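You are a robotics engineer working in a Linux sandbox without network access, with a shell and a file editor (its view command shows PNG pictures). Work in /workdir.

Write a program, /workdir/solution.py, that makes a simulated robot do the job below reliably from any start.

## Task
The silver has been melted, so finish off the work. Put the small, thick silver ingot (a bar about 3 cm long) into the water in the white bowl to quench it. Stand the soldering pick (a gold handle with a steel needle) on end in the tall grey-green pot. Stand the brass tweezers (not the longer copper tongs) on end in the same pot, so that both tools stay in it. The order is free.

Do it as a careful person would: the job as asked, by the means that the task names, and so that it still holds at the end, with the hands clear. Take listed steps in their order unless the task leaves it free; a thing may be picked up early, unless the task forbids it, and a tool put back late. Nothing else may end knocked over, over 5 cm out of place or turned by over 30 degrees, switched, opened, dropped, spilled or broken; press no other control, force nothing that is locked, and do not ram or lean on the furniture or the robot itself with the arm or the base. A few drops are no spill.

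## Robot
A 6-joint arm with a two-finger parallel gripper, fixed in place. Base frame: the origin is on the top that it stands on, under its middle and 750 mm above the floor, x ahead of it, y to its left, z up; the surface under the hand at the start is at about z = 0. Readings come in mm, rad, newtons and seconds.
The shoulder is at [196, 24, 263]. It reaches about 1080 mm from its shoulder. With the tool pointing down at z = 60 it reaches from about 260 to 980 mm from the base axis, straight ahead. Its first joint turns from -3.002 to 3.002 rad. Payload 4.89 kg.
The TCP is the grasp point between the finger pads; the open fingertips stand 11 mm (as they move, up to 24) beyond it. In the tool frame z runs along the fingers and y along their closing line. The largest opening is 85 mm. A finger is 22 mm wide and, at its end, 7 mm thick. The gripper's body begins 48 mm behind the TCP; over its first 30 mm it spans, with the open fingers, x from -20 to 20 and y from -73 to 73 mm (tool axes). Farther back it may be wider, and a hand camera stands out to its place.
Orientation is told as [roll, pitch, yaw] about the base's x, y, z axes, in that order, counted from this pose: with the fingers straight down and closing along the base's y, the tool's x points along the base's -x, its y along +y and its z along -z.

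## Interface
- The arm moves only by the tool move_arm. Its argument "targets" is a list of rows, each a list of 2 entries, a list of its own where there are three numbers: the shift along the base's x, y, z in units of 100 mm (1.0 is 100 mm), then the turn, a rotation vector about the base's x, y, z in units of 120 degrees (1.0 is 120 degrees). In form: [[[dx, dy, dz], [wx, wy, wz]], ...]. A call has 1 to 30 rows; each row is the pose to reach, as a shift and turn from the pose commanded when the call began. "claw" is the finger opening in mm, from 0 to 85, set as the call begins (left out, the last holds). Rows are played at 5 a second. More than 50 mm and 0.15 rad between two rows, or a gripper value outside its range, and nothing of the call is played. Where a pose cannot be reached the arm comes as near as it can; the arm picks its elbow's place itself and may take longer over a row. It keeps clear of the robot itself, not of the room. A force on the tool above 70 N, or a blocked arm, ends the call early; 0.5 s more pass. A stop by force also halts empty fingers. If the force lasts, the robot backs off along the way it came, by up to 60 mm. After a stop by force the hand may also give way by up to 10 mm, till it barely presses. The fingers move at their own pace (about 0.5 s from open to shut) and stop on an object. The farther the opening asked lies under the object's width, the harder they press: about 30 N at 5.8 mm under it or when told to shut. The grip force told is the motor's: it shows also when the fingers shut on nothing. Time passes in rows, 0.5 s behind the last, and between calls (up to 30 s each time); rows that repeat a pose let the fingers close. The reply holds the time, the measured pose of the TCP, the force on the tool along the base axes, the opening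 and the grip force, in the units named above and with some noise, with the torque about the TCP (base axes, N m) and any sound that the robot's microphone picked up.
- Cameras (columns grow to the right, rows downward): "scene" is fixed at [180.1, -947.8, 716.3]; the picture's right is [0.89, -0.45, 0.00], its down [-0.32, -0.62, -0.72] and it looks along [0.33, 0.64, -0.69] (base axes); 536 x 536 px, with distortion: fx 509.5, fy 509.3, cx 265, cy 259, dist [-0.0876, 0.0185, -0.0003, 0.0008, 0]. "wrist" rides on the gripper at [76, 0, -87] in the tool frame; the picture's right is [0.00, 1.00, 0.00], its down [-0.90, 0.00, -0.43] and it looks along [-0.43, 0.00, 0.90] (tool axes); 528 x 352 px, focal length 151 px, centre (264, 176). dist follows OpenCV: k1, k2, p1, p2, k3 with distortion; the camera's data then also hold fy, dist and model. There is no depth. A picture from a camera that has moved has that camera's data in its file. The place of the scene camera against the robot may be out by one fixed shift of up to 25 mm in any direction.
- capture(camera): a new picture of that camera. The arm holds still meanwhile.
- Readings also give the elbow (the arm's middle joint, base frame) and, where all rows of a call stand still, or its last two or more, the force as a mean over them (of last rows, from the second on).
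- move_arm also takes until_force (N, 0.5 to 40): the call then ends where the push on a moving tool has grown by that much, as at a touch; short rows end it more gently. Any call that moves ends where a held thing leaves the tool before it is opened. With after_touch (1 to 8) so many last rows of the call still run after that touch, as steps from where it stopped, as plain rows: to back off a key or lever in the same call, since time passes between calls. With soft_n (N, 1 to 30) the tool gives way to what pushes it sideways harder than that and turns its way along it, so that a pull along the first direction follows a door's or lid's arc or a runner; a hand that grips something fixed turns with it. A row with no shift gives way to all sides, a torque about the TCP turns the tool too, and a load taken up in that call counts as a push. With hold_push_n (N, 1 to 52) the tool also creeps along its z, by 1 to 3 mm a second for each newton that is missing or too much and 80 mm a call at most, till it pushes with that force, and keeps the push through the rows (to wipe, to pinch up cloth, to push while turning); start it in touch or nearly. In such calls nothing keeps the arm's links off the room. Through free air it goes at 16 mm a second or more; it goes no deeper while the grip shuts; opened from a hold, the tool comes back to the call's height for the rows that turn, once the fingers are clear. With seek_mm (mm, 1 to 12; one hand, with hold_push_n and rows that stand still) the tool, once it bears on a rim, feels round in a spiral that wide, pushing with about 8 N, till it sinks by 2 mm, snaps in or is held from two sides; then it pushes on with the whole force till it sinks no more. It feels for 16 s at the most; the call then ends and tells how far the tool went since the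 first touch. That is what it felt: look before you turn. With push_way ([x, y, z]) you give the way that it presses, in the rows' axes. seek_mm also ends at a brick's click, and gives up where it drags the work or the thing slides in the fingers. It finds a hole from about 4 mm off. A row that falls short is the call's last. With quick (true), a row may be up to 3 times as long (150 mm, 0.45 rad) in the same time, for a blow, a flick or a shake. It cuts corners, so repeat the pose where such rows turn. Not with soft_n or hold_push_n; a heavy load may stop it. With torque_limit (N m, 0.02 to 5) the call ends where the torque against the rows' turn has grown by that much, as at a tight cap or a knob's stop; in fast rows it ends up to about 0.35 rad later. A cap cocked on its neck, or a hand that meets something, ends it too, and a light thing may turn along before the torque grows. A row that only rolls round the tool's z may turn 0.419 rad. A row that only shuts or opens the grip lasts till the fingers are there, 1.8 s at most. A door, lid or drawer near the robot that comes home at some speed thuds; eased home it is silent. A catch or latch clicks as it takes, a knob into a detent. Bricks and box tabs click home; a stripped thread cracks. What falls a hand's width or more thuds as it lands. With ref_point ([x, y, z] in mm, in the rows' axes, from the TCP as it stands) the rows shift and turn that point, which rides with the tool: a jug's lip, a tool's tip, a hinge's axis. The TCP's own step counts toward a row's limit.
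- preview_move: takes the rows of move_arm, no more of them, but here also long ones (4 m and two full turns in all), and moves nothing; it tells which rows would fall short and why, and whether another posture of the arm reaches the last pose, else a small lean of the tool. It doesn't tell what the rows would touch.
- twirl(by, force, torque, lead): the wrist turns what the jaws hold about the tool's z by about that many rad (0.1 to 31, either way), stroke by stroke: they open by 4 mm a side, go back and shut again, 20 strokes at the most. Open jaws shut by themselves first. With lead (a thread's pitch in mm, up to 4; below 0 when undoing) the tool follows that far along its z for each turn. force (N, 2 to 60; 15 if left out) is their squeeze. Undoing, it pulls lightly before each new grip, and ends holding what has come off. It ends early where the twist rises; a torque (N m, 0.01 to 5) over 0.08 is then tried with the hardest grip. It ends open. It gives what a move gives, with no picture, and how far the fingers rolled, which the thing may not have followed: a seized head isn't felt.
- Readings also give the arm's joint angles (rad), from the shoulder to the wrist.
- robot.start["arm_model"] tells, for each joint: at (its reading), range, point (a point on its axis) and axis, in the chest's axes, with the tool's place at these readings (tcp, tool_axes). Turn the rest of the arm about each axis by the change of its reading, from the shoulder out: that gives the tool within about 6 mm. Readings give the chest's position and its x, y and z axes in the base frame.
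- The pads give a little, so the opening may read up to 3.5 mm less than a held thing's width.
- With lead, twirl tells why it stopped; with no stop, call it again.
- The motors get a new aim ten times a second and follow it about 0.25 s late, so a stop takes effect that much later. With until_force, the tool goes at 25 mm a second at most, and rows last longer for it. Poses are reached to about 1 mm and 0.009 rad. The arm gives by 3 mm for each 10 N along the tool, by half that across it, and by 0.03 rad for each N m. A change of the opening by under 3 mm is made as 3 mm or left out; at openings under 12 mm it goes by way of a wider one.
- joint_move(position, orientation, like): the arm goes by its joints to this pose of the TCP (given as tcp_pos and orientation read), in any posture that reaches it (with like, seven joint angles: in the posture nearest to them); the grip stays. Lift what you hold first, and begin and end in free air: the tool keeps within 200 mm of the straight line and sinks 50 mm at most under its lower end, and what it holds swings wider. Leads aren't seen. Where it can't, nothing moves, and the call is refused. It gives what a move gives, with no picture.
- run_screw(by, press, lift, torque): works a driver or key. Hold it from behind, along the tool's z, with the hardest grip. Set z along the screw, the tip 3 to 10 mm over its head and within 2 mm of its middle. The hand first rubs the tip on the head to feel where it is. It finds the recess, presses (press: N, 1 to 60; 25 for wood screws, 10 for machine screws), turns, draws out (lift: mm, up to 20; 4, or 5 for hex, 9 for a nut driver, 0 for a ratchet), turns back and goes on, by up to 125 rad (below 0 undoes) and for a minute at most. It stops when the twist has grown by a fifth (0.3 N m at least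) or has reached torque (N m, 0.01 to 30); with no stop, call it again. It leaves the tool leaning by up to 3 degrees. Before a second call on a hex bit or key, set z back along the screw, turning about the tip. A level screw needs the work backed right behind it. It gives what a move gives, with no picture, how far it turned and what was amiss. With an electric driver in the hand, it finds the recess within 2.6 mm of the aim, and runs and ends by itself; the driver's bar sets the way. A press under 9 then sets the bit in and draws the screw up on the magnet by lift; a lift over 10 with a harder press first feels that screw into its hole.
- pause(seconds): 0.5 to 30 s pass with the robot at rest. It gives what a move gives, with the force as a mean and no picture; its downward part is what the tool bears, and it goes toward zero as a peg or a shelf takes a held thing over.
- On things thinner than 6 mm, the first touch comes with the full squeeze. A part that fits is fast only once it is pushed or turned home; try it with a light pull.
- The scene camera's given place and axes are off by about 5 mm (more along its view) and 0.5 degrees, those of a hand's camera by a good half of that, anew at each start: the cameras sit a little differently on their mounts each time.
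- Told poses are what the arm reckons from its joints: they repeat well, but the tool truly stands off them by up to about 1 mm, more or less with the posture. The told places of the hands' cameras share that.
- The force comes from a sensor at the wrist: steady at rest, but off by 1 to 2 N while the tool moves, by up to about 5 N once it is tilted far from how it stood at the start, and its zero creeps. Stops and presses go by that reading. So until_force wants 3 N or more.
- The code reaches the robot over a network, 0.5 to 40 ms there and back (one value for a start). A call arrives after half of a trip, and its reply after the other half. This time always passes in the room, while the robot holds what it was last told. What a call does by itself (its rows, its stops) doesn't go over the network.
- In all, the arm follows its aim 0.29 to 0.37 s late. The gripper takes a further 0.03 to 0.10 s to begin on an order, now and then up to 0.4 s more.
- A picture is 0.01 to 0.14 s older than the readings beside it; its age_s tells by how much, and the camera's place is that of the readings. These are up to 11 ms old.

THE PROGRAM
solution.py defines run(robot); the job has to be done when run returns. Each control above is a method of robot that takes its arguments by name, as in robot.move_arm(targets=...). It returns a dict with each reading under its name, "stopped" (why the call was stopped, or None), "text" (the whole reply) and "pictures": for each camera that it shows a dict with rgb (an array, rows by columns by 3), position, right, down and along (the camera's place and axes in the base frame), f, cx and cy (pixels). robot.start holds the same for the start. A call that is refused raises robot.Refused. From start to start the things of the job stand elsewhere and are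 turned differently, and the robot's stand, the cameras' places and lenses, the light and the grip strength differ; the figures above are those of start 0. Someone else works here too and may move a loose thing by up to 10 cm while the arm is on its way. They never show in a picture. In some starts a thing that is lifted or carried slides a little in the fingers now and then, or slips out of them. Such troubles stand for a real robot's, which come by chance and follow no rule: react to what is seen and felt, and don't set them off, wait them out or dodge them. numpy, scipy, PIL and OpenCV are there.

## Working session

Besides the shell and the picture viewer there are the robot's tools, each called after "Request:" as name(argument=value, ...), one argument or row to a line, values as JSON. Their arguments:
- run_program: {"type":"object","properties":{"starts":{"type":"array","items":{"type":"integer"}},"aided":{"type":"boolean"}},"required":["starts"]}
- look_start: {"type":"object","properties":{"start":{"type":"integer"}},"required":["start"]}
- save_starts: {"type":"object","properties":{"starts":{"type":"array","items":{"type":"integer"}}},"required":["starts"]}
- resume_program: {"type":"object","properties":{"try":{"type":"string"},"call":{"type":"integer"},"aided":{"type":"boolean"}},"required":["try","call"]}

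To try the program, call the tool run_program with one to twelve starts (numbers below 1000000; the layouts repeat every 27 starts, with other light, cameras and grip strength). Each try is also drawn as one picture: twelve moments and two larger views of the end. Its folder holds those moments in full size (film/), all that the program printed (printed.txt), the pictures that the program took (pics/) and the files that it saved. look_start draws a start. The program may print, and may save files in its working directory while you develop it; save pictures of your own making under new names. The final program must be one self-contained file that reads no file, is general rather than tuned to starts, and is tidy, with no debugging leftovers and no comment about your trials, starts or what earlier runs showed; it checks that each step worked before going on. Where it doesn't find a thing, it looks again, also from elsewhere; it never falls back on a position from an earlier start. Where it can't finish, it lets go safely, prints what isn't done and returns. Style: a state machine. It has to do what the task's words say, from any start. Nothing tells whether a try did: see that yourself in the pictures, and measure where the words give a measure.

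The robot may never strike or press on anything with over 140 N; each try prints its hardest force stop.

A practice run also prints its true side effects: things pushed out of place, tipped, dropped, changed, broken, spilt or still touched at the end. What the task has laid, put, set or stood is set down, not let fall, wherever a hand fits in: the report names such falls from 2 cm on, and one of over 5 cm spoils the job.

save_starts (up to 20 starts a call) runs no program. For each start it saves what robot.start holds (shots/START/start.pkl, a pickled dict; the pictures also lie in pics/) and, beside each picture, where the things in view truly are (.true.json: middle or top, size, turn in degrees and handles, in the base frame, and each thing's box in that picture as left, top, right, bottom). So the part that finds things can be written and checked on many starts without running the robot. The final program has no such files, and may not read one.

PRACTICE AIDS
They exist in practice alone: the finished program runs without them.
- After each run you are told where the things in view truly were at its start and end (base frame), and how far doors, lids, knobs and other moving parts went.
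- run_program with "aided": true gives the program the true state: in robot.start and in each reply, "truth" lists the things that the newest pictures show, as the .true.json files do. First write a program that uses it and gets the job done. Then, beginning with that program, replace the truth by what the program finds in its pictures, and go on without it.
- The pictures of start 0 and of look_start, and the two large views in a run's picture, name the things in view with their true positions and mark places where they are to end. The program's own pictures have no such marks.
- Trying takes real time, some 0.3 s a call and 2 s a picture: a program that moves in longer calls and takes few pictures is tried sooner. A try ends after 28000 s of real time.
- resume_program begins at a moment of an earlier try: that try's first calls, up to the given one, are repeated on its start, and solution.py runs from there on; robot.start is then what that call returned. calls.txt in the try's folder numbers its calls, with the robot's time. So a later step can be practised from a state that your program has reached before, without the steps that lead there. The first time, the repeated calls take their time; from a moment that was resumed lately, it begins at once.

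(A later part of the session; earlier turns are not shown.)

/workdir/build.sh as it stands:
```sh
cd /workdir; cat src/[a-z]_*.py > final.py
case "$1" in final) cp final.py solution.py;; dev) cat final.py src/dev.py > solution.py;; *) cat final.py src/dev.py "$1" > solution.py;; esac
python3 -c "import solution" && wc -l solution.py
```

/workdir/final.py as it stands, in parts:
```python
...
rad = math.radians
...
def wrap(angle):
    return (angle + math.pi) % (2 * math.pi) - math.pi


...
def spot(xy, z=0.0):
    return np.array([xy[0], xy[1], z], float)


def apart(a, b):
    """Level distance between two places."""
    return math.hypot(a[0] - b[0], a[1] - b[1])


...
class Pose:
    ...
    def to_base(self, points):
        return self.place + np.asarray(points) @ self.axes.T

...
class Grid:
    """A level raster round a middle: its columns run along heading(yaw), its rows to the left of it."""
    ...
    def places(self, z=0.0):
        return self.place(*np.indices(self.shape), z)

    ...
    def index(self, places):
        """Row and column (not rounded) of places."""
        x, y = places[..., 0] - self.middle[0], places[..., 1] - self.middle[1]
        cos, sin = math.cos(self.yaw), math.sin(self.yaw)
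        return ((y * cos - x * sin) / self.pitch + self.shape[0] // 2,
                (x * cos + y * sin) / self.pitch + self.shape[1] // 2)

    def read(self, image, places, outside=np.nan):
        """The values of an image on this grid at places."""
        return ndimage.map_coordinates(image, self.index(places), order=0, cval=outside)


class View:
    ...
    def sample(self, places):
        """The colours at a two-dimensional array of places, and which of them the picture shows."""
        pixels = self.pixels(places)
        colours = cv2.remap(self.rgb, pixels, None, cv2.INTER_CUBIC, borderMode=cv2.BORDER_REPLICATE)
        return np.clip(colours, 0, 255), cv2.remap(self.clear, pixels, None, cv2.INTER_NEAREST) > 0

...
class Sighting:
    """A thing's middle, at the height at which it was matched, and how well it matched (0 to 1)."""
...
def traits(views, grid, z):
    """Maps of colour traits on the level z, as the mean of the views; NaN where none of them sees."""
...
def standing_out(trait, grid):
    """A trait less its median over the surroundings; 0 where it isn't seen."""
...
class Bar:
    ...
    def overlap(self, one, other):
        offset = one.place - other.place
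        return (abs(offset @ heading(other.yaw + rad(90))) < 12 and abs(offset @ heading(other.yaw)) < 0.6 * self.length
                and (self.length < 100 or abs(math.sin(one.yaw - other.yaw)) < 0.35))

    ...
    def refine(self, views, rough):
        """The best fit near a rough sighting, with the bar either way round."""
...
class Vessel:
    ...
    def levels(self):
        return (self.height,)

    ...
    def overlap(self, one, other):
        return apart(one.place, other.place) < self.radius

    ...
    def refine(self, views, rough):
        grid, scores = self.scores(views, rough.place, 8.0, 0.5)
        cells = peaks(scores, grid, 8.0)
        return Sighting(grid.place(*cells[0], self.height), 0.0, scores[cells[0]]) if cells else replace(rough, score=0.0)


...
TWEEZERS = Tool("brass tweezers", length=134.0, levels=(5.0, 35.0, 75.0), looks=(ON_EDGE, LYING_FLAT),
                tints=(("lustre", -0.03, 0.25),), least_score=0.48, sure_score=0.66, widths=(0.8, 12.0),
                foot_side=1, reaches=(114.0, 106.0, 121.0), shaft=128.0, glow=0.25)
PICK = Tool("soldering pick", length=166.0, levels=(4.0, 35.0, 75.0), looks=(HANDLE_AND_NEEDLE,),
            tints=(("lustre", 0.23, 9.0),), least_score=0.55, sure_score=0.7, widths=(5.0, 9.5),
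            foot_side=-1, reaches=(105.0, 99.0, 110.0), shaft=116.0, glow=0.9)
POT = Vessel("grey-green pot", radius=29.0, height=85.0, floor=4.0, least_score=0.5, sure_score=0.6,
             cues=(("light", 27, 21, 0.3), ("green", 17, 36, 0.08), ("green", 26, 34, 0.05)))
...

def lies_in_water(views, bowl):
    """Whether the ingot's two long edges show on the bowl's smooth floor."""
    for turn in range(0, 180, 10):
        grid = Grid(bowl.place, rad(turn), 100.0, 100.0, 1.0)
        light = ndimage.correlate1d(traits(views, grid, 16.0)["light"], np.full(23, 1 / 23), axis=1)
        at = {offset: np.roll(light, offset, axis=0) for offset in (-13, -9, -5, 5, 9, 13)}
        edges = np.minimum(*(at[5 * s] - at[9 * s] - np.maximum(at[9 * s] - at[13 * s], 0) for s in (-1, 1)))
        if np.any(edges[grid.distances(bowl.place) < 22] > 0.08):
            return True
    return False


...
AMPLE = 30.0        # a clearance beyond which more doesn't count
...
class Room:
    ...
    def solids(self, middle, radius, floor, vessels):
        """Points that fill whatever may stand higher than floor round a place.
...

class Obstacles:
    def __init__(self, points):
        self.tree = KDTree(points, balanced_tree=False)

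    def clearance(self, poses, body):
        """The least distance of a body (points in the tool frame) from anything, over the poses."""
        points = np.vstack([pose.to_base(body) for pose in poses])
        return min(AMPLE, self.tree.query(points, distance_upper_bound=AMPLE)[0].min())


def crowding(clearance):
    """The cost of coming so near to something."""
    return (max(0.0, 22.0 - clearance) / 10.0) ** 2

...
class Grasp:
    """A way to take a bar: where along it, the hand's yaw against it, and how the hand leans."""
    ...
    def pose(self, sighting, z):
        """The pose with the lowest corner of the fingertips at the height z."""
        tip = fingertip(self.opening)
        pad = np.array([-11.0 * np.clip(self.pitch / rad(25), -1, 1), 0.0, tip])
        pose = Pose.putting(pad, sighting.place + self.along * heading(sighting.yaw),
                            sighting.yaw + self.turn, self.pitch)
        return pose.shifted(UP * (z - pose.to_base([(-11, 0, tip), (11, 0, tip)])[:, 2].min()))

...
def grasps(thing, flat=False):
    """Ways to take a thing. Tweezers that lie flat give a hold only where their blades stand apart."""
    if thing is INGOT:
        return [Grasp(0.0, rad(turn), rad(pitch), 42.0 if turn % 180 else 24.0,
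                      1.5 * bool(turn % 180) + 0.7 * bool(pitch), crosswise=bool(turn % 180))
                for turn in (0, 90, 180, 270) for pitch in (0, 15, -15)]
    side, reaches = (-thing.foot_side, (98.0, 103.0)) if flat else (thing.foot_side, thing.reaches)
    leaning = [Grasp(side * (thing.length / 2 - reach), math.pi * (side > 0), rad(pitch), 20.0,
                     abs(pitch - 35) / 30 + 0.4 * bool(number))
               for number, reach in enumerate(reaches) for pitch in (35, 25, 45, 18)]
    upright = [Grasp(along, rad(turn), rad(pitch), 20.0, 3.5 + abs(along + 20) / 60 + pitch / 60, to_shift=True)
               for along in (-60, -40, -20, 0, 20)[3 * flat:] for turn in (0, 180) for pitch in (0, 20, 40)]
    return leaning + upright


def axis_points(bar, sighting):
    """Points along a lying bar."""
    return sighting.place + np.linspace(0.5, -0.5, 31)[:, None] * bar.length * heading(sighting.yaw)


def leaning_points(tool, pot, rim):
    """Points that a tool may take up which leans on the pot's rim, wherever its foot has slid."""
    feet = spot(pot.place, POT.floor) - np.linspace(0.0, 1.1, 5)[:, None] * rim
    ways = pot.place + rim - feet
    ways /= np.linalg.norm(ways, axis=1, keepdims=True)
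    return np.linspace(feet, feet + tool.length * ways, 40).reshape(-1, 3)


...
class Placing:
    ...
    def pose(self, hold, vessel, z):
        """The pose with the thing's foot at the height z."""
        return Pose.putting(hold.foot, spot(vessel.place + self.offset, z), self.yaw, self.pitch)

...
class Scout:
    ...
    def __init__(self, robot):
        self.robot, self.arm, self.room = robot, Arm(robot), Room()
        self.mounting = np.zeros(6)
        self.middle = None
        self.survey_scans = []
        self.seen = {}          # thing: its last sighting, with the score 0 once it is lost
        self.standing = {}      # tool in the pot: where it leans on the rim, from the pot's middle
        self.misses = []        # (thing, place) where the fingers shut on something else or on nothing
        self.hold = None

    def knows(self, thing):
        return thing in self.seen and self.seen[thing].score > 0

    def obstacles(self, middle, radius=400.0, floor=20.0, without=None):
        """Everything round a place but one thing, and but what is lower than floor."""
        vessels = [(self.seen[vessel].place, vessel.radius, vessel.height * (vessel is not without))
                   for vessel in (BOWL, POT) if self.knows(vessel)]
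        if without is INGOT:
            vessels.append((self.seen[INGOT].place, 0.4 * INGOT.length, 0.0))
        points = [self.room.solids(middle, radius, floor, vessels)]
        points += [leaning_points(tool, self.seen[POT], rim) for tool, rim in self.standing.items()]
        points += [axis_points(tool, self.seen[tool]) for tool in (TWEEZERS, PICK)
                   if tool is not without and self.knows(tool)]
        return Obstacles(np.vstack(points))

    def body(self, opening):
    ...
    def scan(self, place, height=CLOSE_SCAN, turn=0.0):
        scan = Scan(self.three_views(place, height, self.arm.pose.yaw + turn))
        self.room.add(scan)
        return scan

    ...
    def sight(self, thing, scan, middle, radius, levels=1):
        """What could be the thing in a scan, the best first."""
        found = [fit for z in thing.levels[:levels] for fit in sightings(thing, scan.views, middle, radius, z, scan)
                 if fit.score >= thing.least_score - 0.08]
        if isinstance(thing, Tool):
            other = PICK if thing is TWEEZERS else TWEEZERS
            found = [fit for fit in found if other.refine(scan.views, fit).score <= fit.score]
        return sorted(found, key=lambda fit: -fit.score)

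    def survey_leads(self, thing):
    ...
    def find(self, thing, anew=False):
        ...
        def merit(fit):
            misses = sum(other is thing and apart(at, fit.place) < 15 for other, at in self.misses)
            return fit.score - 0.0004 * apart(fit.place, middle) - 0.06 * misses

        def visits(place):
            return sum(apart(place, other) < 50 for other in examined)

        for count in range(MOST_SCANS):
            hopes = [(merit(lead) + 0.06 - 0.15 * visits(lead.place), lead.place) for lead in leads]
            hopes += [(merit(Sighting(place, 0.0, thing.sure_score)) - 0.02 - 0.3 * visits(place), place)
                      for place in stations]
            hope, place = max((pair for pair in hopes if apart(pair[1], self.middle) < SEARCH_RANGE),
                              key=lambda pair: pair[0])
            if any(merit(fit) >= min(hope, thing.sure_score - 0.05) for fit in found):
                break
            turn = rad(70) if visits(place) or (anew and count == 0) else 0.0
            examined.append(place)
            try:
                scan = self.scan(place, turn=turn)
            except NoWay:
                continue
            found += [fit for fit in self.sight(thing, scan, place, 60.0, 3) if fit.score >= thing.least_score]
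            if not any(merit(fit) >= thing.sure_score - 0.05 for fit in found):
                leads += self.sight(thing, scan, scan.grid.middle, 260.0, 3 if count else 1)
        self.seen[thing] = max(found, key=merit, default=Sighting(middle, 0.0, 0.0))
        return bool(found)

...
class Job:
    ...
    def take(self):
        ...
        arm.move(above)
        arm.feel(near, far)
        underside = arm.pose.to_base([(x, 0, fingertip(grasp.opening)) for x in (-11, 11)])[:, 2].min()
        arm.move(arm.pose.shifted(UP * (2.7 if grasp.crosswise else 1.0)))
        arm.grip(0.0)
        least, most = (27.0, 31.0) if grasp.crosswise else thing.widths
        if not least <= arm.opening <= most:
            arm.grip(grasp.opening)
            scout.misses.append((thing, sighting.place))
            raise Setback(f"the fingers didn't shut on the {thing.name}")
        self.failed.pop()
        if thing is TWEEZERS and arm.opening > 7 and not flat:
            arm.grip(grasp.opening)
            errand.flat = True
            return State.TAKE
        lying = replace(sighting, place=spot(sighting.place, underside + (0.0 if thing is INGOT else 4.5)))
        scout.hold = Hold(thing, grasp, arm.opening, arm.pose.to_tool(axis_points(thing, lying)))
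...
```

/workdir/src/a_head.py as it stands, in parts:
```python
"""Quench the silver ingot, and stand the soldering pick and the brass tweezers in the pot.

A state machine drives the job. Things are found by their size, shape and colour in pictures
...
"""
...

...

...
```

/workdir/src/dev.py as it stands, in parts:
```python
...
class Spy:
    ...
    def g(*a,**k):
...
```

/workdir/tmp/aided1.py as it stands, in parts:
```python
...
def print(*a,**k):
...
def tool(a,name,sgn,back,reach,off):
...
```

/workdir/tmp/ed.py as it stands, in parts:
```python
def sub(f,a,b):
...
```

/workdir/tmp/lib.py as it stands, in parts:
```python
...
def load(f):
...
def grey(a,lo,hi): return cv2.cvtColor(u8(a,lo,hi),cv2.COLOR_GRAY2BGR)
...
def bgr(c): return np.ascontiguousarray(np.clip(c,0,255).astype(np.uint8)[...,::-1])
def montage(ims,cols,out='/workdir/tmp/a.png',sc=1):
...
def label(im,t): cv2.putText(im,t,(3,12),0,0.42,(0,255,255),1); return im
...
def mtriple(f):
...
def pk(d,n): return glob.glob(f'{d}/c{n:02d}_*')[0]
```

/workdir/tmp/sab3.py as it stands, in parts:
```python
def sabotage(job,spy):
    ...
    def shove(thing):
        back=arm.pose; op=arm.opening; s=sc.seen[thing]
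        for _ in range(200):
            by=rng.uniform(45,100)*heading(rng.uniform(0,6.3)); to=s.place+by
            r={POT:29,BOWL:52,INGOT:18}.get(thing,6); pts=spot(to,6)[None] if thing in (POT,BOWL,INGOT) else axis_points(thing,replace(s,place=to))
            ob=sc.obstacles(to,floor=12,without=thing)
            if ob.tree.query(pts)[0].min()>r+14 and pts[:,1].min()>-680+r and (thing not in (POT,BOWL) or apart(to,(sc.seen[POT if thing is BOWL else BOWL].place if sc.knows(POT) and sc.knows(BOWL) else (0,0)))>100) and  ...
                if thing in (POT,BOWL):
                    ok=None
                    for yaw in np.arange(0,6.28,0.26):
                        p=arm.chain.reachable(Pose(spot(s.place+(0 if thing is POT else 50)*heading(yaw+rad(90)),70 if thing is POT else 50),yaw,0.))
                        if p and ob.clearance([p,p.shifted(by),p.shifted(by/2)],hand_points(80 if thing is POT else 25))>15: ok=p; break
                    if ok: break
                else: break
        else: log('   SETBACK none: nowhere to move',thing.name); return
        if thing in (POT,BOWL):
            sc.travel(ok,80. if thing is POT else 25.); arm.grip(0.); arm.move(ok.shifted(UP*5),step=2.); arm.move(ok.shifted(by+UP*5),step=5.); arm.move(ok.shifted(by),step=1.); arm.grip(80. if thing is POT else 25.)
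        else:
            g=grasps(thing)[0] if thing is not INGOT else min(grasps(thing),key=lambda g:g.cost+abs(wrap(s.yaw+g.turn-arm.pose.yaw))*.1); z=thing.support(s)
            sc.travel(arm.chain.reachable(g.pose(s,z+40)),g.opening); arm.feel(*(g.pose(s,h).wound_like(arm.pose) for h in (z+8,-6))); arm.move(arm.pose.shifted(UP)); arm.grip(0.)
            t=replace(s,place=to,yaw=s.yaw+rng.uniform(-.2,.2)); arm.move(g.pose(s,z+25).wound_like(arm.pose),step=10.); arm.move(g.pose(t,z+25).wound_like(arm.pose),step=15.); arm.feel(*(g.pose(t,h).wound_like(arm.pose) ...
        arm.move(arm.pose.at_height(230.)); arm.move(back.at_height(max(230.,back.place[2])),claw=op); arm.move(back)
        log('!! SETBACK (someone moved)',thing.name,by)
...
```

```bash
cd /workdir && sed 's/   */ /g' runs/022_start131/log.txt | cut -c1-190 | sed -n '151,$p' | grep -v preview; cat > tmp/v.py <<'EOF'
exec(open('/workdir/tmp/lib.py').read())
d='runs/022_start131'
ims=[]
for n in (27,31,34,42,58,77,144,166):
    v=load(pk(d,n)); g=Grid(spot((300,-510)),rad(133),230,110,0.55); ims.append(label(bgr(v.sample(g.places(3))[0])[::-1].copy(),str(n)))
montage(ims,2)
EOF
python3 tmp/v.py
```

```text
 found soldering pick [ 326.94 -516.71 4. ] 0.63 err al -1.9 ac 0.4 z 0 turn 0.0
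TAKE soldering pick call 935 t 1478.6 pic 240
 plan {'along': -20, 'turn': 180, 'pitch': 0, 'cost': 3.5, 'to_shift': True} clear 20
 confirm True [ 327.93 -516.76 4. ] 0.76 err al -2.6 ac -0.3 z 0 turn -0.7
 stop 946 1495.9 stopped in row 5: the force on the tool changed by as much as was aske [] [341.0, -532.5, 26.8] F [0.9, -1.1, 1.9] op 20.4
 stop 948 1498.0 stopped in row 2: the force on the tool passed its limit at 70 N (the [] [340.7, -533.3, 31.4] F [-0.2, 0.2, 6.9] op 0.0
 grip 0.0 -> 0.0 24.8 [ 340.7 -533.3 31.4]
 grip 20.0 -> 20.0 0.1 [ 340.2 -532. 31.5]
!! SETBACK TAKE the fingers didn't shut on the soldering pick -> CHOOSE
FIND_THING soldering pick call 949 t 1499.7 pic 241
 moved soldering pick [326.0, -515.0, 4.0] -> [332.0, -509.0, 4.0] 131.0 180
 found soldering pick [ 333.38 -509.91 4. ] 0.79 err al -1.6 ac -0.4 z 0 turn 0.3
TAKE soldering pick call 1009 t 1584.1 pic 259
 plan {'along': 0, 'turn': 0, 'pitch': 0, 'cost': 3.8, 'to_shift': True} clear 30
 confirm True [ 331.99 -508.34 4. ] 0.62 err al 0.5 ac -0.4 z 0 turn -0.4
 stop 1020 1607.9 stopped in row 6: the force on the tool changed by as much as was aske [] [333.0, -508.8, 24.6] F [0.5, -0.7, 1.4] op 20.0
 grip 0.0 -> 7.5 35.3 [ 333. -509. 25.7]
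LAY_ASIDE soldering pick call 1023 t 1612.2 pic 260
 plan {'cost': 4.0} [ 328. -604. 5.] clear 30
 stop 1030 1620.6 stopped in row 7: the force on the tool changed by as much as was aske [] [328.4, -604.1, 25.4] F [1.1, -0.6, 1.8] op 7.5
 foot at [ 381.37 -666.54 5.16]
 grip 20.0 -> 19.6 0.1 [ 328.5 -604.4 26.3]
FIND_THING brass tweezers call 1032 t 1623.2 pic 260
 moved soldering pick [332.0, -509.0, 4.0] -> [329.0, -604.0, 4.0] 130.0 180
 found brass tweezers [ 35.46 -602.81 35. ] 0.55 err al 99.7 ac 259.2 z 33 turn 68.2
TAKE brass tweezers call 1083 t 1714.1 pic 275
!! SETBACK TAKE the hand has no room there -> CHOOSE
FIND_THING brass tweezers call 1083 t 1714.1 pic 275
 found brass tweezers [ 310.24 -517.63 5. ] 0.71 err al -25.4 ac 0.1 z 3 turn 179.7
TAKE brass tweezers call 1143 t 1841.4 pic 293
 plan {'along': -47.0, 'turn': 180, 'pitch': 25, 'cost': 0.3} clear 30
 confirm False [ 310.24 -517.63 5. ] 0.71 err al -25.4 ac 0.1 z 3 turn 179.7
!! SETBACK TAKE the brass tweezers wasn't where it had been seen -> CHOOSE
FIND_THING soldering pick call 1150 t 1863.3 pic 294
 found soldering pick [ 329.41 -605.56 4. ] 0.73 err al -1.5 ac 0.7 z 0 turn -0.1
TAKE soldering pick call 1160 t 1872.2 pic 297
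 plan {'along': 22.0, 'turn': 0, 'pitch': 35, 'cost': 0.0} clear 26
 confirm True [ 328.51 -604.49 4. ] 0.75 err al -0.1 ac 0.7 z 0 turn 0.6
 stop 1169 1886.2 stopped in row 6: the force on the tool changed by as much as was aske [] [311.5, -584.8, 26.4] F [-0.2, -1.8, 2.2] op 20.0
 grip 0.0 -> 7.5 34.9 [ 311.2 -584.7 27.4]
CARRY soldering pick call 1172 t 1890.4 pic 298
 plan {'yaw': -215, 'pitch': -43, 'offset': [5.8, -4.0, 0.0], 'cost': 0.1} clear 30
 inhand [-1. 0. 1.] tilt 102 exp 78 op 7.5
 confirm True [ 445.19 -526.13 85. ] 0.75 err al 1.4 ac -1.6 z 42
SET_DOWN soldering pick call 1178 t 1897.0 pic 299
 inhand [-0. 0. 0.] tilt 102 exp 78 op 7.5
 mouth True
 stop 1183 1906.3 stopped in row 12: the force on the tool changed by as much as was ask [] [450.1, -530.8, 116.3] F [1.4, -0.6, 1.1] op 7.5
 foot at [ 450.79 -530.5 4.77]
 grip 20.0 -> 19.6 0.1 [ 450. -530.8 117.2]
CHECK soldering pick call 1186 t 1910.6 pic 300
 moved soldering pick [436.0, -521.0, 151.0] -> [428.0, -512.0, 84.0] 142.0 109
LEAVE soldering pick call 1195 t 1917.2 pic 303
END [(True, 1), (False, 10), (True, 8)] t 1919.2 calls 1197 pics 303 cpu 964
written
```

View /workdir/tmp/a.png

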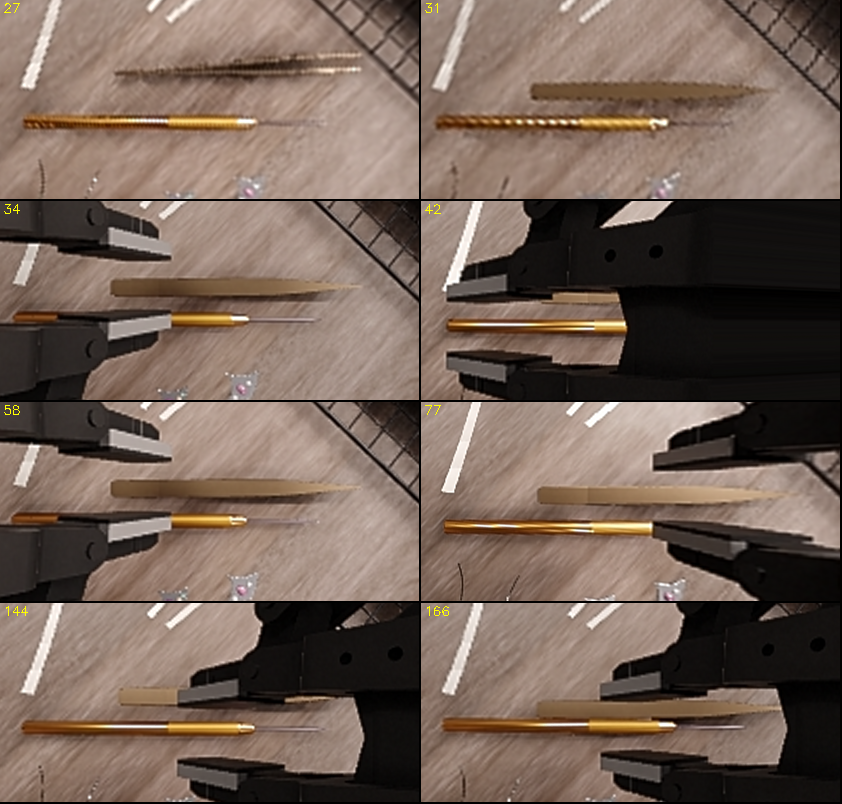

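```bash
cd /workdir && grep -h "moved" runs/01[6-9]*/log.txt runs/02*/log.txt | grep -v "ingot\|tweezers\|pick\|someone" | sed 's/   */ /g' | sort | uniq -c | sort -rn | head -20; cat > tmp/v.py <<'EOF'
exec(open('/workdir/tmp/lib.py').read())
d='runs/022_start131'
ims=[]
for n in range(275,293,3):
    vs=mtriple(pk(d,n)); t=vs[0].truth['brass tweezers']
    r=Sighting(spot(t['centre'],5),rad(t['yaw']),0)
    f=TWEEZERS.refine(vs,r)
    print(n,np.round(vs[0].eye),np.round(f.place-r.place),round(math.degrees(wrap(f.yaw-r.yaw))),round(f.score,2),TWEEZERS.looks.index(f.look))
    g=Grid(r.place,r.yaw,200,50,0.7); m=traits(vs,g,5)
    ims+= [label(bgr(vs[0].sample(g.places(3))[0])[::-1].copy(),str(n)), grey(standing_out(m['gold'],g)[::-1],-.3,.4), grey(standing_out(m['streaks'],g)[::-1],-.3,.4)]
montage(ims,3)
EOF
python3 tmp/v.py
```

```text
      1  moved short silver wire [399.0, -517.0, 0.0] -> [401.0, -522.0, 0.0] 48.0 180
      1  moved quench bowl [654.0, -634.0, 23.0] -> [577.0, -572.0, 23.0] -78.0 0
      1  moved quench bowl [566.0, -520.0, 23.0] -> [508.0, -493.0, 23.0] -32.0 0
      1  moved butane blowtorch [659.0, -365.0, 72.0] -> [659.0, -352.0, 72.0] -16.0 0
      1  moved butane blowtorch [559.0, -365.0, 72.0] -> [558.0, -350.0, 72.0] -28.0 0
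      1  moved brush pot [554.0, -363.0, 43.0] -> [533.0, -419.0, 29.0] -23.0 90
      1  moved brush pot [510.0, -461.0, 43.0] -> [516.0, -509.0, 29.0] 31.0 90
      1  moved brush pot [497.0, -557.0, 43.0] -> [567.0, -532.0, 43.0] -78.0 0
      1  moved brush pot [487.0, -468.0, 43.0] -> [515.0, -428.0, 43.0] -24.0 0
      1  moved brush pot [446.0, -526.0, 43.0] -> [450.0, -525.0, 43.0] -32.0 1
      1  moved brush pot [445.0, -524.0, 43.0] -> [445.0, -530.0, 43.0] -26.0 1
      1  moved brush pot [445.0, -524.0, 43.0] -> [442.0, -526.0, 43.0] -36.0 1
      1  moved brush pot [442.0, -526.0, 43.0] -> [446.0, -526.0, 43.0] -35.0 1
      1  moved brush pot [429.0, -499.0, 43.0] -> [469.0, -478.0, 43.0] 111.0 0
      1  moved brush pot [419.0, -433.0, 43.0] -> [469.0, -416.0, 43.0] -177.0 0
275 [  38. -599.  285.] [0. 1. 0.] -3 0.61 1
278 [ 176. -600.  284.] [-0.  1.  0.] -1 0.75 1
281 [  80. -467.  285.] [-3.  3.  0.] -179 0.56 1
284 [  80. -733.  285.] [1. 1. 0.] -4 0.52 1
287 [ 292. -496.  284.] [-0.  1.  0.] -1 0.76 1
290 [ 357. -601.  285.] [ 0. -1.  0.] -1 0.81 1
written
```

View /workdir/tmp/a.png

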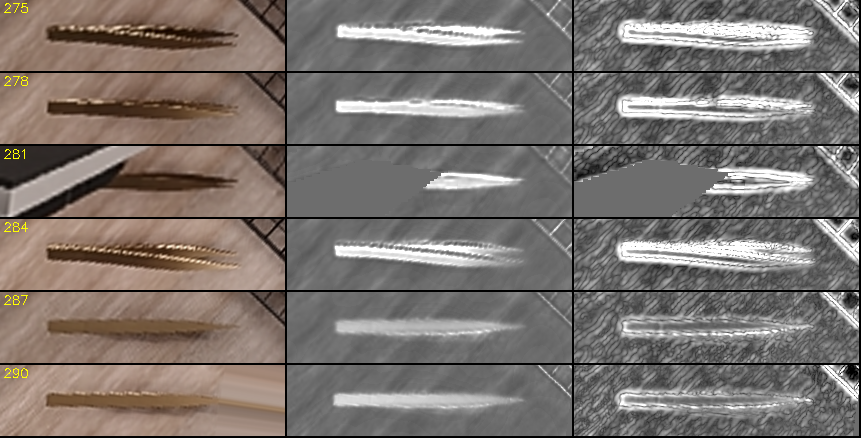

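```bash
cd /workdir && grep -l "moved butane" runs/*/log.txt; for f in $(grep -l "moved butane" runs/01[6-9]*/log.txt runs/02*/log.txt); do echo == $f; grep -B14 "moved butane" $f | sed 's/   */ /g' | cut -c1-170; done; cat tmp/ed.py
```

```text
runs/018_start100/log.txt
runs/018_start102/log.txt
== runs/018_start100/log.txt
 plan {'yaw': -287, 'pitch': -61, 'offset': [-2.1, -6.7, 0.0], 'cost': 0.2} clear 25
 inhand [-5. 0. 4.] tilt 96 exp 78 op 7.8
 confirm True [ 550.68 -364.32 85. ] 0.73 err al 1.4 ac -3.3 z 42
SET_DOWN soldering pick call 117 t 176.5 pic 28
 stop 119 179.8 stopped in row 5: the force on the tool changed by as much as was aske [] [548.6, -374.0, 189.9] F [-0.8, -1.5, -0.8] op 7.8
!! SETBACK SET_DOWN the soldering pick didn't come down on the floor of the grey-green pot -> FIND_VESSEL
FIND_VESSEL soldering pick call 120 t 181.1 pic 28
 inhand [-6. 1. 5.] tilt 31 exp 9 op 7.8
 inhand [-7. -0. 5.] tilt 31 exp 9 op 7.8
 inhand [-6. -1. 4.] tilt 31 exp 9 op 7.8
 found grey-green pot [ 552.18 -363.32 85. ] 0.8 err al 0.4 ac -1.8 z 42
CARRY soldering pick call 130 t 195.6 pic 31
 plan {'yaw': -277, 'pitch': -61, 'offset': [10.1, -8.2, 0.0], 'cost': 0.4} clear 23
 inhand [-7. -0. 5.] tilt 104 exp 78 op 7.8
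 moved butane blowtorch [659.0, -365.0, 72.0] -> [659.0, -352.0, 72.0] -16.0 0
== runs/018_start102/log.txt
 plan {'yaw': -272, 'pitch': -53, 'offset': [-0.2, -7.0, 0.0], 'cost': 0.2} clear 17
 inhand [-5. 0. 3.] tilt 92 exp 78 op 7.6
 confirm True [ 466.05 -397.88 85. ] 0.75 err al 1.2 ac -3.0 z 42
SET_DOWN soldering pick call 111 t 166.2 pic 25
 stop 113 169.4 stopped in row 5: the force on the tool changed by as much as was aske [] [465.2, -406.2, 193.5] F [-0.7, 0.4, 2.5] op 7.6
!! SETBACK SET_DOWN the soldering pick didn't come down on the floor of the grey-green pot -> FIND_VESSEL
FIND_VESSEL soldering pick call 114 t 170.7 pic 25
 inhand [-7. 0. 5.] tilt 38 exp 17 op 7.6
 inhand [-6. 0. 6.] tilt 39 exp 17 op 7.6
 inhand [-6. -0. 6.] tilt 39 exp 17 op 7.6
 found grey-green pot [ 465.55 -400.38 85. ] 0.79 err al 1.5 ac -0.5 z 42
CARRY soldering pick call 124 t 184.9 pic 28
 plan {'yaw': -277, 'pitch': -53, 'offset': [10.1, -8.3, 0.0], 'cost': 0.5} clear 21
 inhand [-7. 1. 5.] tilt 102 exp 78 op 7.6
 moved butane blowtorch [559.0, -365.0, 72.0] -> [558.0, -350.0, 72.0] -28.0 0
def sub(f,a,b):
    f='/workdir/src/'+f; s=open(f).read(); assert s.count(a)==1,(f,a,s.count(a)); open(f,'w').write(s.replace(a,b))
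A,B,C,D,E,F,G='a_head.py','b_arm.py','c_view.py','d_find.py','e_plan.py','f_scout.py','g_job.py'
```

```bash
cd /workdir && cp -r src tmp/src_before_neighbour && python3 - <<'EOF'
exec(open('/workdir/tmp/ed.py').read())
sub(E,'''class Obstacles:
    def __init__(self, points):
        self.tree = KDTree(points, balanced_tree=False)

    def clearance(self, poses, body):
        """The least distance of a body (points in the tool frame) from anything, over the poses."""
        points = np.vstack([pose.to_base(body) for pose in poses])
        return min(AMPLE, self.tree.query(points, distance_upper_bound=AMPLE)[0].min())
''','''class Obstacles:
    """Points that fill the things in the room, and points along the axes of lying tools."""

    def __init__(self, solids, axes):
        self.trees = [KDTree(np.reshape(points, (-1, 3)), balanced_tree=False) for points in (solids, axes)]

    def clearance(self, poses, body):
        """The least distance of a body (points in the tool frame) from anything, over the poses.
        A gap beside a lying tool counts threefold, since its place is known so much better."""
        points = np.vstack([pose.to_base(body) for pose in poses])
        solid, axis = (tree.query(points, distance_upper_bound=AMPLE)[0].min() for tree in self.trees)
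        return min(AMPLE, solid, 3 * (axis - 4.5))
''')
sub(F,'''        points = [self.room.solids(middle, radius, floor, vessels)]
        points += [leaning_points(tool, self.seen[POT], rim) for tool, rim in self.standing.items()]
        points += [axis_points(tool, self.seen[tool]) for tool in (TWEEZERS, PICK)
                   if tool is not without and self.knows(tool)]
        return Obstacles(np.vstack(points))
''','''        solids = [self.room.solids(middle, radius, floor, vessels)]
        solids += [leaning_points(tool, self.seen[POT], rim) for tool, rim in self.standing.items()]
        lying = [tool for tool in (TWEEZERS, PICK) if tool is not without and self.knows(tool)]
        return Obstacles(np.vstack(solids), [axis_points(tool, self.seen[tool]) for tool in lying])
''')
sub(F,'''        self.misses = []        # (thing, place) where''','''        self.misses = []        # (thing, sighting) where''')
sub(F,'''            other = PICK if thing is TWEEZERS else TWEEZERS
            found = [fit for fit in found if other.refine(scan.views, fit).score <= fit.score]
        return sorted(found, key=lambda fit: -fit.score)
''','''            found = [fit for fit in found if other_tool(thing).refine(scan.views, fit).score <= fit.score]
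        return sorted(found, key=lambda fit: -fit.score)

    def note(self, tool, scan, place):
        """Remembers a tool that a scan shows lying near a place, so that the fingers keep off it."""
        fits = [] if tool in self.standing else self.sight(tool, scan, place, 130.0)
        if fits and fits[0].score >= tool.least_score + 0.06:
            self.seen[tool] = fits[0]
''')
sub(F,'''            misses = sum(other is thing and apart(at, fit.place) < 15 for other, at in self.misses)
            return fit.score - 0.0004 * apart(fit.place, middle) - 0.06 * misses
''','''            misses = sum(other is thing and thing.overlap(fit, missed) for other, missed in self.misses)
            raised = fit.place[2] > thing.levels[0] + 20
            return fit.score - 0.0004 * apart(fit.place, middle) - 0.04 * misses - 0.05 * raised
''')
sub(F,'''            hopes += [(merit(Sighting(place, 0.0, thing.sure_score)) - 0.02 - 0.3 * visits(place), place)
                      for place in stations]
''','''            hopes += [(thing.sure_score - 0.02 - 0.0004 * apart(place, middle) - 0.3 * visits(place), place)
                      for place in stations]
''')
sub(F,'''            if not any(merit(fit) >= thing.sure_score - 0.05 for fit in found):
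''','''            if isinstance(thing, Tool):
                self.note(other_tool(thing), scan, place)
            if not any(merit(fit) >= thing.sure_score - 0.05 for fit in found):
''')
sub(G,'scout.misses.append((thing, sighting.place))','scout.misses.append((thing, sighting))')
sub(D,'''def lies_in_water(''','''def other_tool(tool):
    return PICK if tool is TWEEZERS else TWEEZERS


def lies_in_water(''')
sub(E,'''    upright = [Grasp(along, rad(turn), rad(pitch), 20.0, 3.5 + abs(along + 20) / 60 + pitch / 60, to_shift=True)
               for along in (-60, -40, -20, 0, 20)[3 * flat:] for turn in (0, 180) for pitch in (0, 20, 40)]
''','''    upright = [Grasp(along, rad(turn), rad(pitch), 20.0,
                     3.5 + abs(along + 20) / 60 + pitch / 60 + 0.7 * (along < -30 and not turn), to_shift=True)
               for along in (-60, -40, -20, 0, 20)[3 * flat:] for turn in (0, 180) for pitch in (0, 20, 40)]
''')
EOF
sed -i 's/ob.tree.query/ob.trees[0].query/' tmp/sab3.py; sed -i 's/claw=op)/claw=min(op,85))/' tmp/sab3.py
python3 -c "
from scipy.spatial import KDTree; import numpy as np
t=KDTree(np.reshape([],(-1,3)),balanced_tree=False); print(t.query(np.zeros((2,3)),distance_upper_bound=30))"
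(echo "SEED,P_DROP,LOOKS=7,0.7,False"; cat tmp/sab1.py) > tmp/sab.py; bash build.sh tmp/sab.py
```

```text
(array([inf, inf]), array([0, 0]))
1589 solution.py
```

Request:
run_program(
  starts=[131,136,137,138],
  aided=true,
)

```text
start 131: the program ran to its end; ended at 345 s after 279 calls; force stops 0; side effects: none; picture: runs/023_start131/film.png
truly, at the start (base frame, mm): silver ingot middle [480.0, -640.0, 26.0], turned 0.0 degrees; quench bowl middle [611.0, -584.0, 23.0], turned -17.0 degrees; soldering pick middle [323.0, -516.0, 4.0], turned 133.0 degrees; brush pot middle [445.0, -524.0, 43.0], turned -35.0 degrees; brass tweezers middle [279.0, -510.0, 5.0], turned 136.0 degrees; third hand jaw middle [161.0, -370.0, 76.0], turned to -0.0 degrees (shut 0.0, open 10.0); third hand arm middle [199.0, -360.0, 69.0], turned to 0.0 degrees (shut -25.0, open 50.0); soldering block middle [44.0, -542.0, 36.0], turned 21.0 degrees; third hand swivel middle [229.0, -340.0, 68.0], turned to 0.0 degrees (shut -80.0, open 80.0); brass tweezers arm middle [273.0, -511.0, 5.0], turned to -0.0 degrees (shut 0.0, open 4.0); long silver offcut middle [269.0, -570.0, 0.0], turned 0.0 degrees; soldering board middle [34.0, -499.0, 22.0], turned 0.0 degrees; silver star plate middle [324.0, -464.0, 0.0], turned 0.0 degrees; wire rack middle [23.0, -507.0, 7.0], turned 0.0 degrees; silver star plate middle [356.0, -486.0, 0.0], turned 0.0 degrees; clear pot middle [-43.0, -618.0, 39.0], turned 0.0 degrees
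truly, at the end (base frame, mm): quench bowl middle [611.0, -584.0, 23.0], turned -17.0 degrees; soldering pick middle [440.0, -512.0, 85.0], turned 150.0 degrees; brush pot middle [445.0, -525.0, 43.0], turned -35.0 degrees; brass tweezers middle [434.0, -512.0, 68.0], turned 136.0 degrees; brass tweezers arm middle [436.0, -514.0, 73.0], turned to -0.0 degrees (shut 0.0, open 4.0); torch igniter button middle [575.0, -365.0, 147.0], slid to -0.0 (shut 0.0, open 5.0); silver star plate middle [385.0, -480.0, 0.0], turned 0.0 degrees; silver star plate middle [356.0, -486.0, 0.0], turned 0.0 degrees; charcoal block middle [480.0, -640.0, 10.0], turned 0.0 degrees; silver star plate middle [324.0, -464.0, 0.0], turned 0.0 degrees; torch gas knob middle [600.0, -365.0, 125.0], turned to 0.0 degrees (shut 0.0, open 120.0); long silver offcut middle [269.0, -570.0, 0.0], turned 0.0 degrees; butane blowtorch middle [559.0, -365.0, 72.0], turned 0.0 degrees; third hand swivel middle [229.0, -340.0, 68.0], turned to 0.0 degrees (shut -80.0, open 80.0); third hand arm middle [199.0, -360.0, 69.0], turned to 0.0 degrees (shut -25.0, open 50.0); third hand jaw middle [161.0, -370.0, 76.0], turned to -0.0 degrees (shut 0.0, open 10.0)
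truly, parts that move: third hand jaw turns from 0 (shut) to 10 (open) degrees: -0 at the start, -0 to -0 on the way, -0 at the end; third hand arm turns from -25 (shut) to 50 (open) degrees: 0 at the start, 0 to 0 on the way, 0 at the end; third hand swivel turns from -80 (shut) to 80 (open) degrees: 0 at the start, 0 to 0 on the way, 0 at the end; brass tweezers arm turns from 0 (shut) to 4 (open) degrees: -0 at the start, -0 to 0.1 on the way, -0 at the end; torch igniter button slides from 0 (shut) to 5 (open) mm: -0 at the start, -0 to -0 on the way, -0 at the end; torch gas knob turns from 0 (shut) to 120 (open) degrees: 0 at the start, 0 to 0 on the way, 0 at the end; lilac case lid turns from 0 (shut) to 105 (open) degrees: -0 at the start, -0 to -0 on the way, -0 at the end; first silver bezel strip bend turns from 0 (shut) to 80 (open) degrees: 0 at the start, 0 to 0 on the way, 0 at the end

start 136: the program ran to its end; ended at 880 s after 546 calls; force stops 0; side effects: tweezers was dropped, not set down; pick was dropped, not set down; ingot was dropped, not set down; silver ingot was let fall 6 cm into its place; picture: runs/023_start136/film.png
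truly, at the start (base frame, mm): silver ingot middle [480.0, -640.0, 26.0], turned 0.0 degrees; quench bowl middle [653.0, -627.0, 23.0], turned -111.0 degrees; soldering pick middle [323.0, -516.0, 4.0], turned 133.0 degrees; brush pot middle [493.0, -474.0, 43.0], turned -138.0 degrees; brass tweezers middle [279.0, -510.0, 5.0], turned 136.0 degrees; soldering block middle [44.0, -542.0, 36.0], turned 21.0 degrees; clear pot middle [-43.0, -618.0, 39.0], turned 0.0 degrees; soldering board middle [35.0, -499.0, 22.0], turned 0.0 degrees; third hand jaw middle [161.0, -370.0, 76.0], turned to -0.0 degrees (shut 0.0, open 10.0); wire rack middle [23.0, -507.0, 7.0], turned 0.0 degrees; brass tweezers arm middle [273.0, -511.0, 5.0], turned to -0.0 degrees (shut 0.0, open 4.0); steel stake middle [-85.0, -612.0, 55.0], turned 0.0 degrees; third hand arm middle [199.0, -360.0, 69.0], turned to 0.0 degrees (shut -25.0, open 50.0); third hand swivel middle [229.0, -340.0, 68.0], turned to 0.0 degrees (shut -80.0, open 80.0); silver star plate middle [324.0, -464.0, 0.0], turned 0.0 degrees; silver star plate middle [356.0, -486.0, 0.0], turned 0.0 degrees
truly, at the end (base frame, mm): quench bowl middle [653.0, -627.0, 23.0], turned -111.0 degrees; soldering pick middle [663.0, -579.0, 4.0], turned -16.0 degrees; brush pot middle [493.0, -474.0, 43.0], turned -139.0 degrees; brass tweezers middle [411.0, -343.0, 5.0], turned -11.0 degrees; torch igniter button middle [575.0, -365.0, 147.0], slid to -0.0 (shut 0.0, open 5.0); torch gas knob middle [600.0, -365.0, 125.0], turned to 0.0 degrees (shut 0.0, open 120.0); butane blowtorch middle [559.0, -365.0, 72.0], turned 0.0 degrees; charcoal block middle [480.0, -640.0, 10.0], turned 0.0 degrees; narrow silver ring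 middle [680.0, -435.0, 7.0], turned 0.0 degrees; blackened silver ring middle [712.0, -440.0, 8.0], turned 0.0 degrees; wide silver ring middle [680.0, -390.0, 10.0], turned 0.0 degrees; silver star plate middle [385.0, -480.0, 0.0], turned 0.0 degrees; felt tray middle [730.0, -410.0, 6.0], turned 0.0 degrees; steel bench block middle [800.0, -600.0, 10.0], turned 4.0 degrees; silver star plate middle [356.0, -486.0, 0.0], turned 0.0 degrees; silver sheet middle [770.0, -436.0, 5.0], turned 6.0 degrees
truly, parts that move: third hand jaw turns from 0 (shut) to 10 (open) degrees: -0 at the start, -0 to -0 on the way, -0 at the end; brass tweezers arm turns from 0 (shut) to 4 (open) degrees: -0 at the start, -0 to 3.6 on the way, 0 at the end; third hand arm turns from -25 (shut) to 50 (open) degrees: 0 at the start, 0 to 0 on the way, 0 at the end; third hand swivel turns from -80 (shut) to 80 (open) degrees: 0 at the start, 0 to 0 on the way, 0 at the end; torch igniter button slides from 0 (shut) to 5 (open) mm: -0 at the start, -0 to -0 on the way, -0 at the end; torch gas knob turns from 0 (shut) to 120 (open) degrees: 0 at the start, 0 to 0 on the way, 0 at the end; lilac case lid turns from 0 (shut) to 105 (open) degrees: -0 at the start, -0 to -0 on the way, -0 at the end; first silver bezel strip bend turns from 0 (shut) to 80 (open) degrees: 0 at the start, 0 to 0 on the way, 0 at the end
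Not done: the brass tweezers into the grey-green pot (the hand has no room there).
Not done: the soldering pick into the grey-green pot (the soldering pick wasn't where it had been seen).

start 137: the program ran to its end; ended at 1472 s after 894 calls; force stops 0; side effects: tweezers was dropped, not set down; picture: runs/023_start137/film.png
truly, at the start (base frame, mm): silver ingot middle [430.0, -640.0, 26.0], turned 0.0 degrees; quench bowl middle [467.0, -482.0, 23.0], turned 4.0 degrees; soldering pick middle [273.0, -516.0, 4.0], turned 133.0 degrees; brush pot middle [313.0, -339.0, 43.0], turned -105.0 degrees; brass tweezers middle [229.0, -510.0, 5.0], turned 136.0 degrees; torch igniter button middle [525.0, -365.0, 147.0], slid to -0.0 (shut 0.0, open 5.0); butane blowtorch middle [509.0, -365.0, 72.0], turned 0.0 degrees; lilac case lid middle [353.0, -222.0, 72.0], turned to -0.0 degrees (shut 0.0, open 105.0); lilac case middle [353.0, -222.0, 34.0], turned 0.0 degrees; butane can middle [650.0, -180.0, 83.0], turned 0.0 degrees; wide silver ring middle [630.0, -390.0, 10.0], turned 0.0 degrees; third hand swivel middle [179.0, -340.0, 68.0], turned to 0.0 degrees (shut -80.0, open 80.0); silver star plate middle [335.0, -480.0, 0.0], turned 0.0 degrees; narrow silver ring middle [630.0, -435.0, 7.0], turned 0.0 degrees; silver star plate middle [306.0, -486.0, 0.0], turned 0.0 degrees; steel heat shield middle [205.0, -239.0, 35.0], turned 0.0 degrees
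truly, at the end (base frame, mm): quench bowl middle [467.0, -482.0, 23.0], turned 4.0 degrees; soldering pick middle [363.0, -387.0, 54.0], turned 142.0 degrees; brush pot middle [313.0, -339.0, 43.0], turned -106.0 degrees; brass tweezers middle [288.0, -385.0, 2.0], turned 156.0 degrees; third hand swivel middle [178.0, -340.0, 68.0], turned to -0.0 degrees (shut -80.0, open 80.0); third hand arm middle [149.0, -360.0, 69.0], turned to -0.2 degrees (shut -25.0, open 50.0); torch igniter button middle [525.0, -365.0, 147.0], slid to -0.0 (shut 0.0, open 5.0); brass tweezers arm middle [284.0, -383.0, 6.0], turned to -0.0 degrees (shut 0.0, open 4.0); lilac case lid middle [353.0, -222.0, 72.0], turned to -0.0 degrees (shut 0.0, open 105.0); third hand jaw middle [111.0, -370.0, 76.0], turned to -0.0 degrees (shut 0.0, open 10.0); silver star plate middle [274.0, -464.0, 0.0], turned 0.0 degrees; silver star plate middle [306.0, -486.0, 0.0], turned 0.0 degrees; silver star plate middle [335.0, -480.0, 0.0], turned 0.0 degrees; third hand stand middle [178.0, -339.0, 31.0], turned 0.0 degrees; butane blowtorch middle [509.0, -365.0, 72.0], turned 0.0 degrees; steel heat shield middle [205.0, -239.0, 35.0], turned 0.0 degrees
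truly, parts that move: torch igniter button slides from 0 (shut) to 5 (open) mm: -0 at the start, -0 to -0 on the way, -0 at the end; lilac case lid turns from 0 (shut) to 105 (open) degrees: -0 at the start, -0 to -0 on the way, -0 at the end; third hand swivel turns from -80 (shut) to 80 (open) degrees: 0 at the start, 0 to 0 on the way, -0 at the end; torch gas knob turns from 0 (shut) to 120 (open) degrees: 0 at the start, 0 to 0 on the way, 0 at the end; fourth silver bezel strip bend turns from 0 (shut) to 80 (open) degrees: 0 at the start, 0 to 0 on the way, 0 at the end; third hand arm turns from -25 (shut) to 50 (open) degrees: 0 at the start, -0.2 to 0 on the way, -0.2 at the end; brass tweezers arm turns from 0 (shut) to 4 (open) degrees: -0 at the start, -0 to 0.5 on the way, -0 at the end; third hand jaw turns from 0 (shut) to 10 (open) degrees: -0 at the start, -0 to -0 on the way, -0 at the end
Not done: the brass tweezers into the grey-green pot (the hand has no room there).
Not done: the soldering pick into the grey-green pot (the soldering pick wasn't found).

start 138: the program ran to its end; ended at 313 s after 239 calls; force stops 0; side effects: none; picture: runs/023_start138/film.png
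truly, at the start (base frame, mm): silver ingot middle [480.0, -640.0, 26.0], turned 0.0 degrees; quench bowl middle [501.0, -500.0, 23.0], turned -46.0 degrees; soldering pick middle [323.0, -516.0, 4.0], turned 133.0 degrees; brush pot middle [436.0, -355.0, 43.0], turned -93.0 degrees; brass tweezers middle [279.0, -510.0, 5.0], turned 136.0 degrees; soldering block middle [44.0, -542.0, 36.0], turned 21.0 degrees; steel stake middle [-85.0, -612.0, 55.0], turned 0.0 degrees; clear pot middle [-43.0, -618.0, 39.0], turned 0.0 degrees; soldering board middle [35.0, -499.0, 22.0], turned 0.0 degrees; wire rack middle [23.0, -507.0, 7.0], turned 0.0 degrees; third hand jaw middle [161.0, -370.0, 76.0], turned to -0.0 degrees (shut 0.0, open 10.0); third hand arm middle [199.0, -360.0, 69.0], turned to 0.0 degrees (shut -25.0, open 50.0); third hand swivel middle [229.0, -340.0, 68.0], turned to 0.0 degrees (shut -80.0, open 80.0); copper tongs middle [-239.0, -555.0, 6.0], turned 90.0 degrees; copper tongs arm middle [-254.0, -549.0, 6.0], turned to -0.0 degrees (shut 0.0, open 9.0); long silver offcut middle [269.0, -570.0, 0.0], turned 0.0 degrees
truly, at the end (base frame, mm): quench bowl middle [501.0, -500.0, 23.0], turned -46.0 degrees; soldering pick middle [454.0, -349.0, 82.0], turned -8.0 degrees; brush pot middle [436.0, -355.0, 43.0], turned -93.0 degrees; brass tweezers middle [443.0, -353.0, 63.0], turned 178.0 degrees; torch igniter button middle [575.0, -365.0, 147.0], slid to -0.0 (shut 0.0, open 5.0); torch gas knob middle [600.0, -365.0, 125.0], turned to 0.0 degrees (shut 0.0, open 120.0); brass tweezers arm middle [441.0, -357.0, 60.0], turned to -0.0 degrees (shut 0.0, open 4.0); lilac case lid middle [403.0, -222.0, 72.0], turned to -0.0 degrees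 (shut 0.0, open 105.0); butane blowtorch middle [559.0, -365.0, 72.0], turned 0.0 degrees; lilac case middle [403.0, -222.0, 34.0], turned 0.0 degrees; third hand swivel middle [229.0, -340.0, 68.0], turned to 0.0 degrees (shut -80.0, open 80.0); steel heat shield middle [255.0, -239.0, 35.0], turned 0.0 degrees; silver star plate middle [385.0, -480.0, 0.0], turned 0.0 degrees; silver star plate middle [356.0, -486.0, 0.0], turned 0.0 degrees; silver star plate middle [324.0, -464.0, 0.0], turned 0.0 degrees; third hand arm middle [199.0, -360.0, 69.0], turned to 0.0 degrees (shut -25.0, open 50.0)
truly, parts that move: third hand jaw turns from 0 (shut) to 10 (open) degrees: -0 at the start, -0 to -0 on the way, -0 at the end; third hand arm turns from -25 (shut) to 50 (open) degrees: 0 at the start, 0 to 0 on the way, 0 at the end; third hand swivel turns from -80 (shut) to 80 (open) degrees: 0 at the start, 0 to 0 on the way, 0 at the end; copper tongs arm turns from 0 (shut) to 9 (open) degrees: -0 at the start, -0 to -0 on the way, -0 at the end; torch igniter button slides from 0 (shut) to 5 (open) mm: -0 at the start, -0 to -0 on the way, -0 at the end; torch gas knob turns from 0 (shut) to 120 (open) degrees: 0 at the start, 0 to 0 on the way, 0 at the end; lilac case lid turns from 0 (shut) to 105 (open) degrees: -0 at the start, -0 to -0 on the way, -0 at the end; brass tweezers arm turns from 0 (shut) to 4 (open) degrees: -0 at the start, -0 to 1 on the way, -0 at the end
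```

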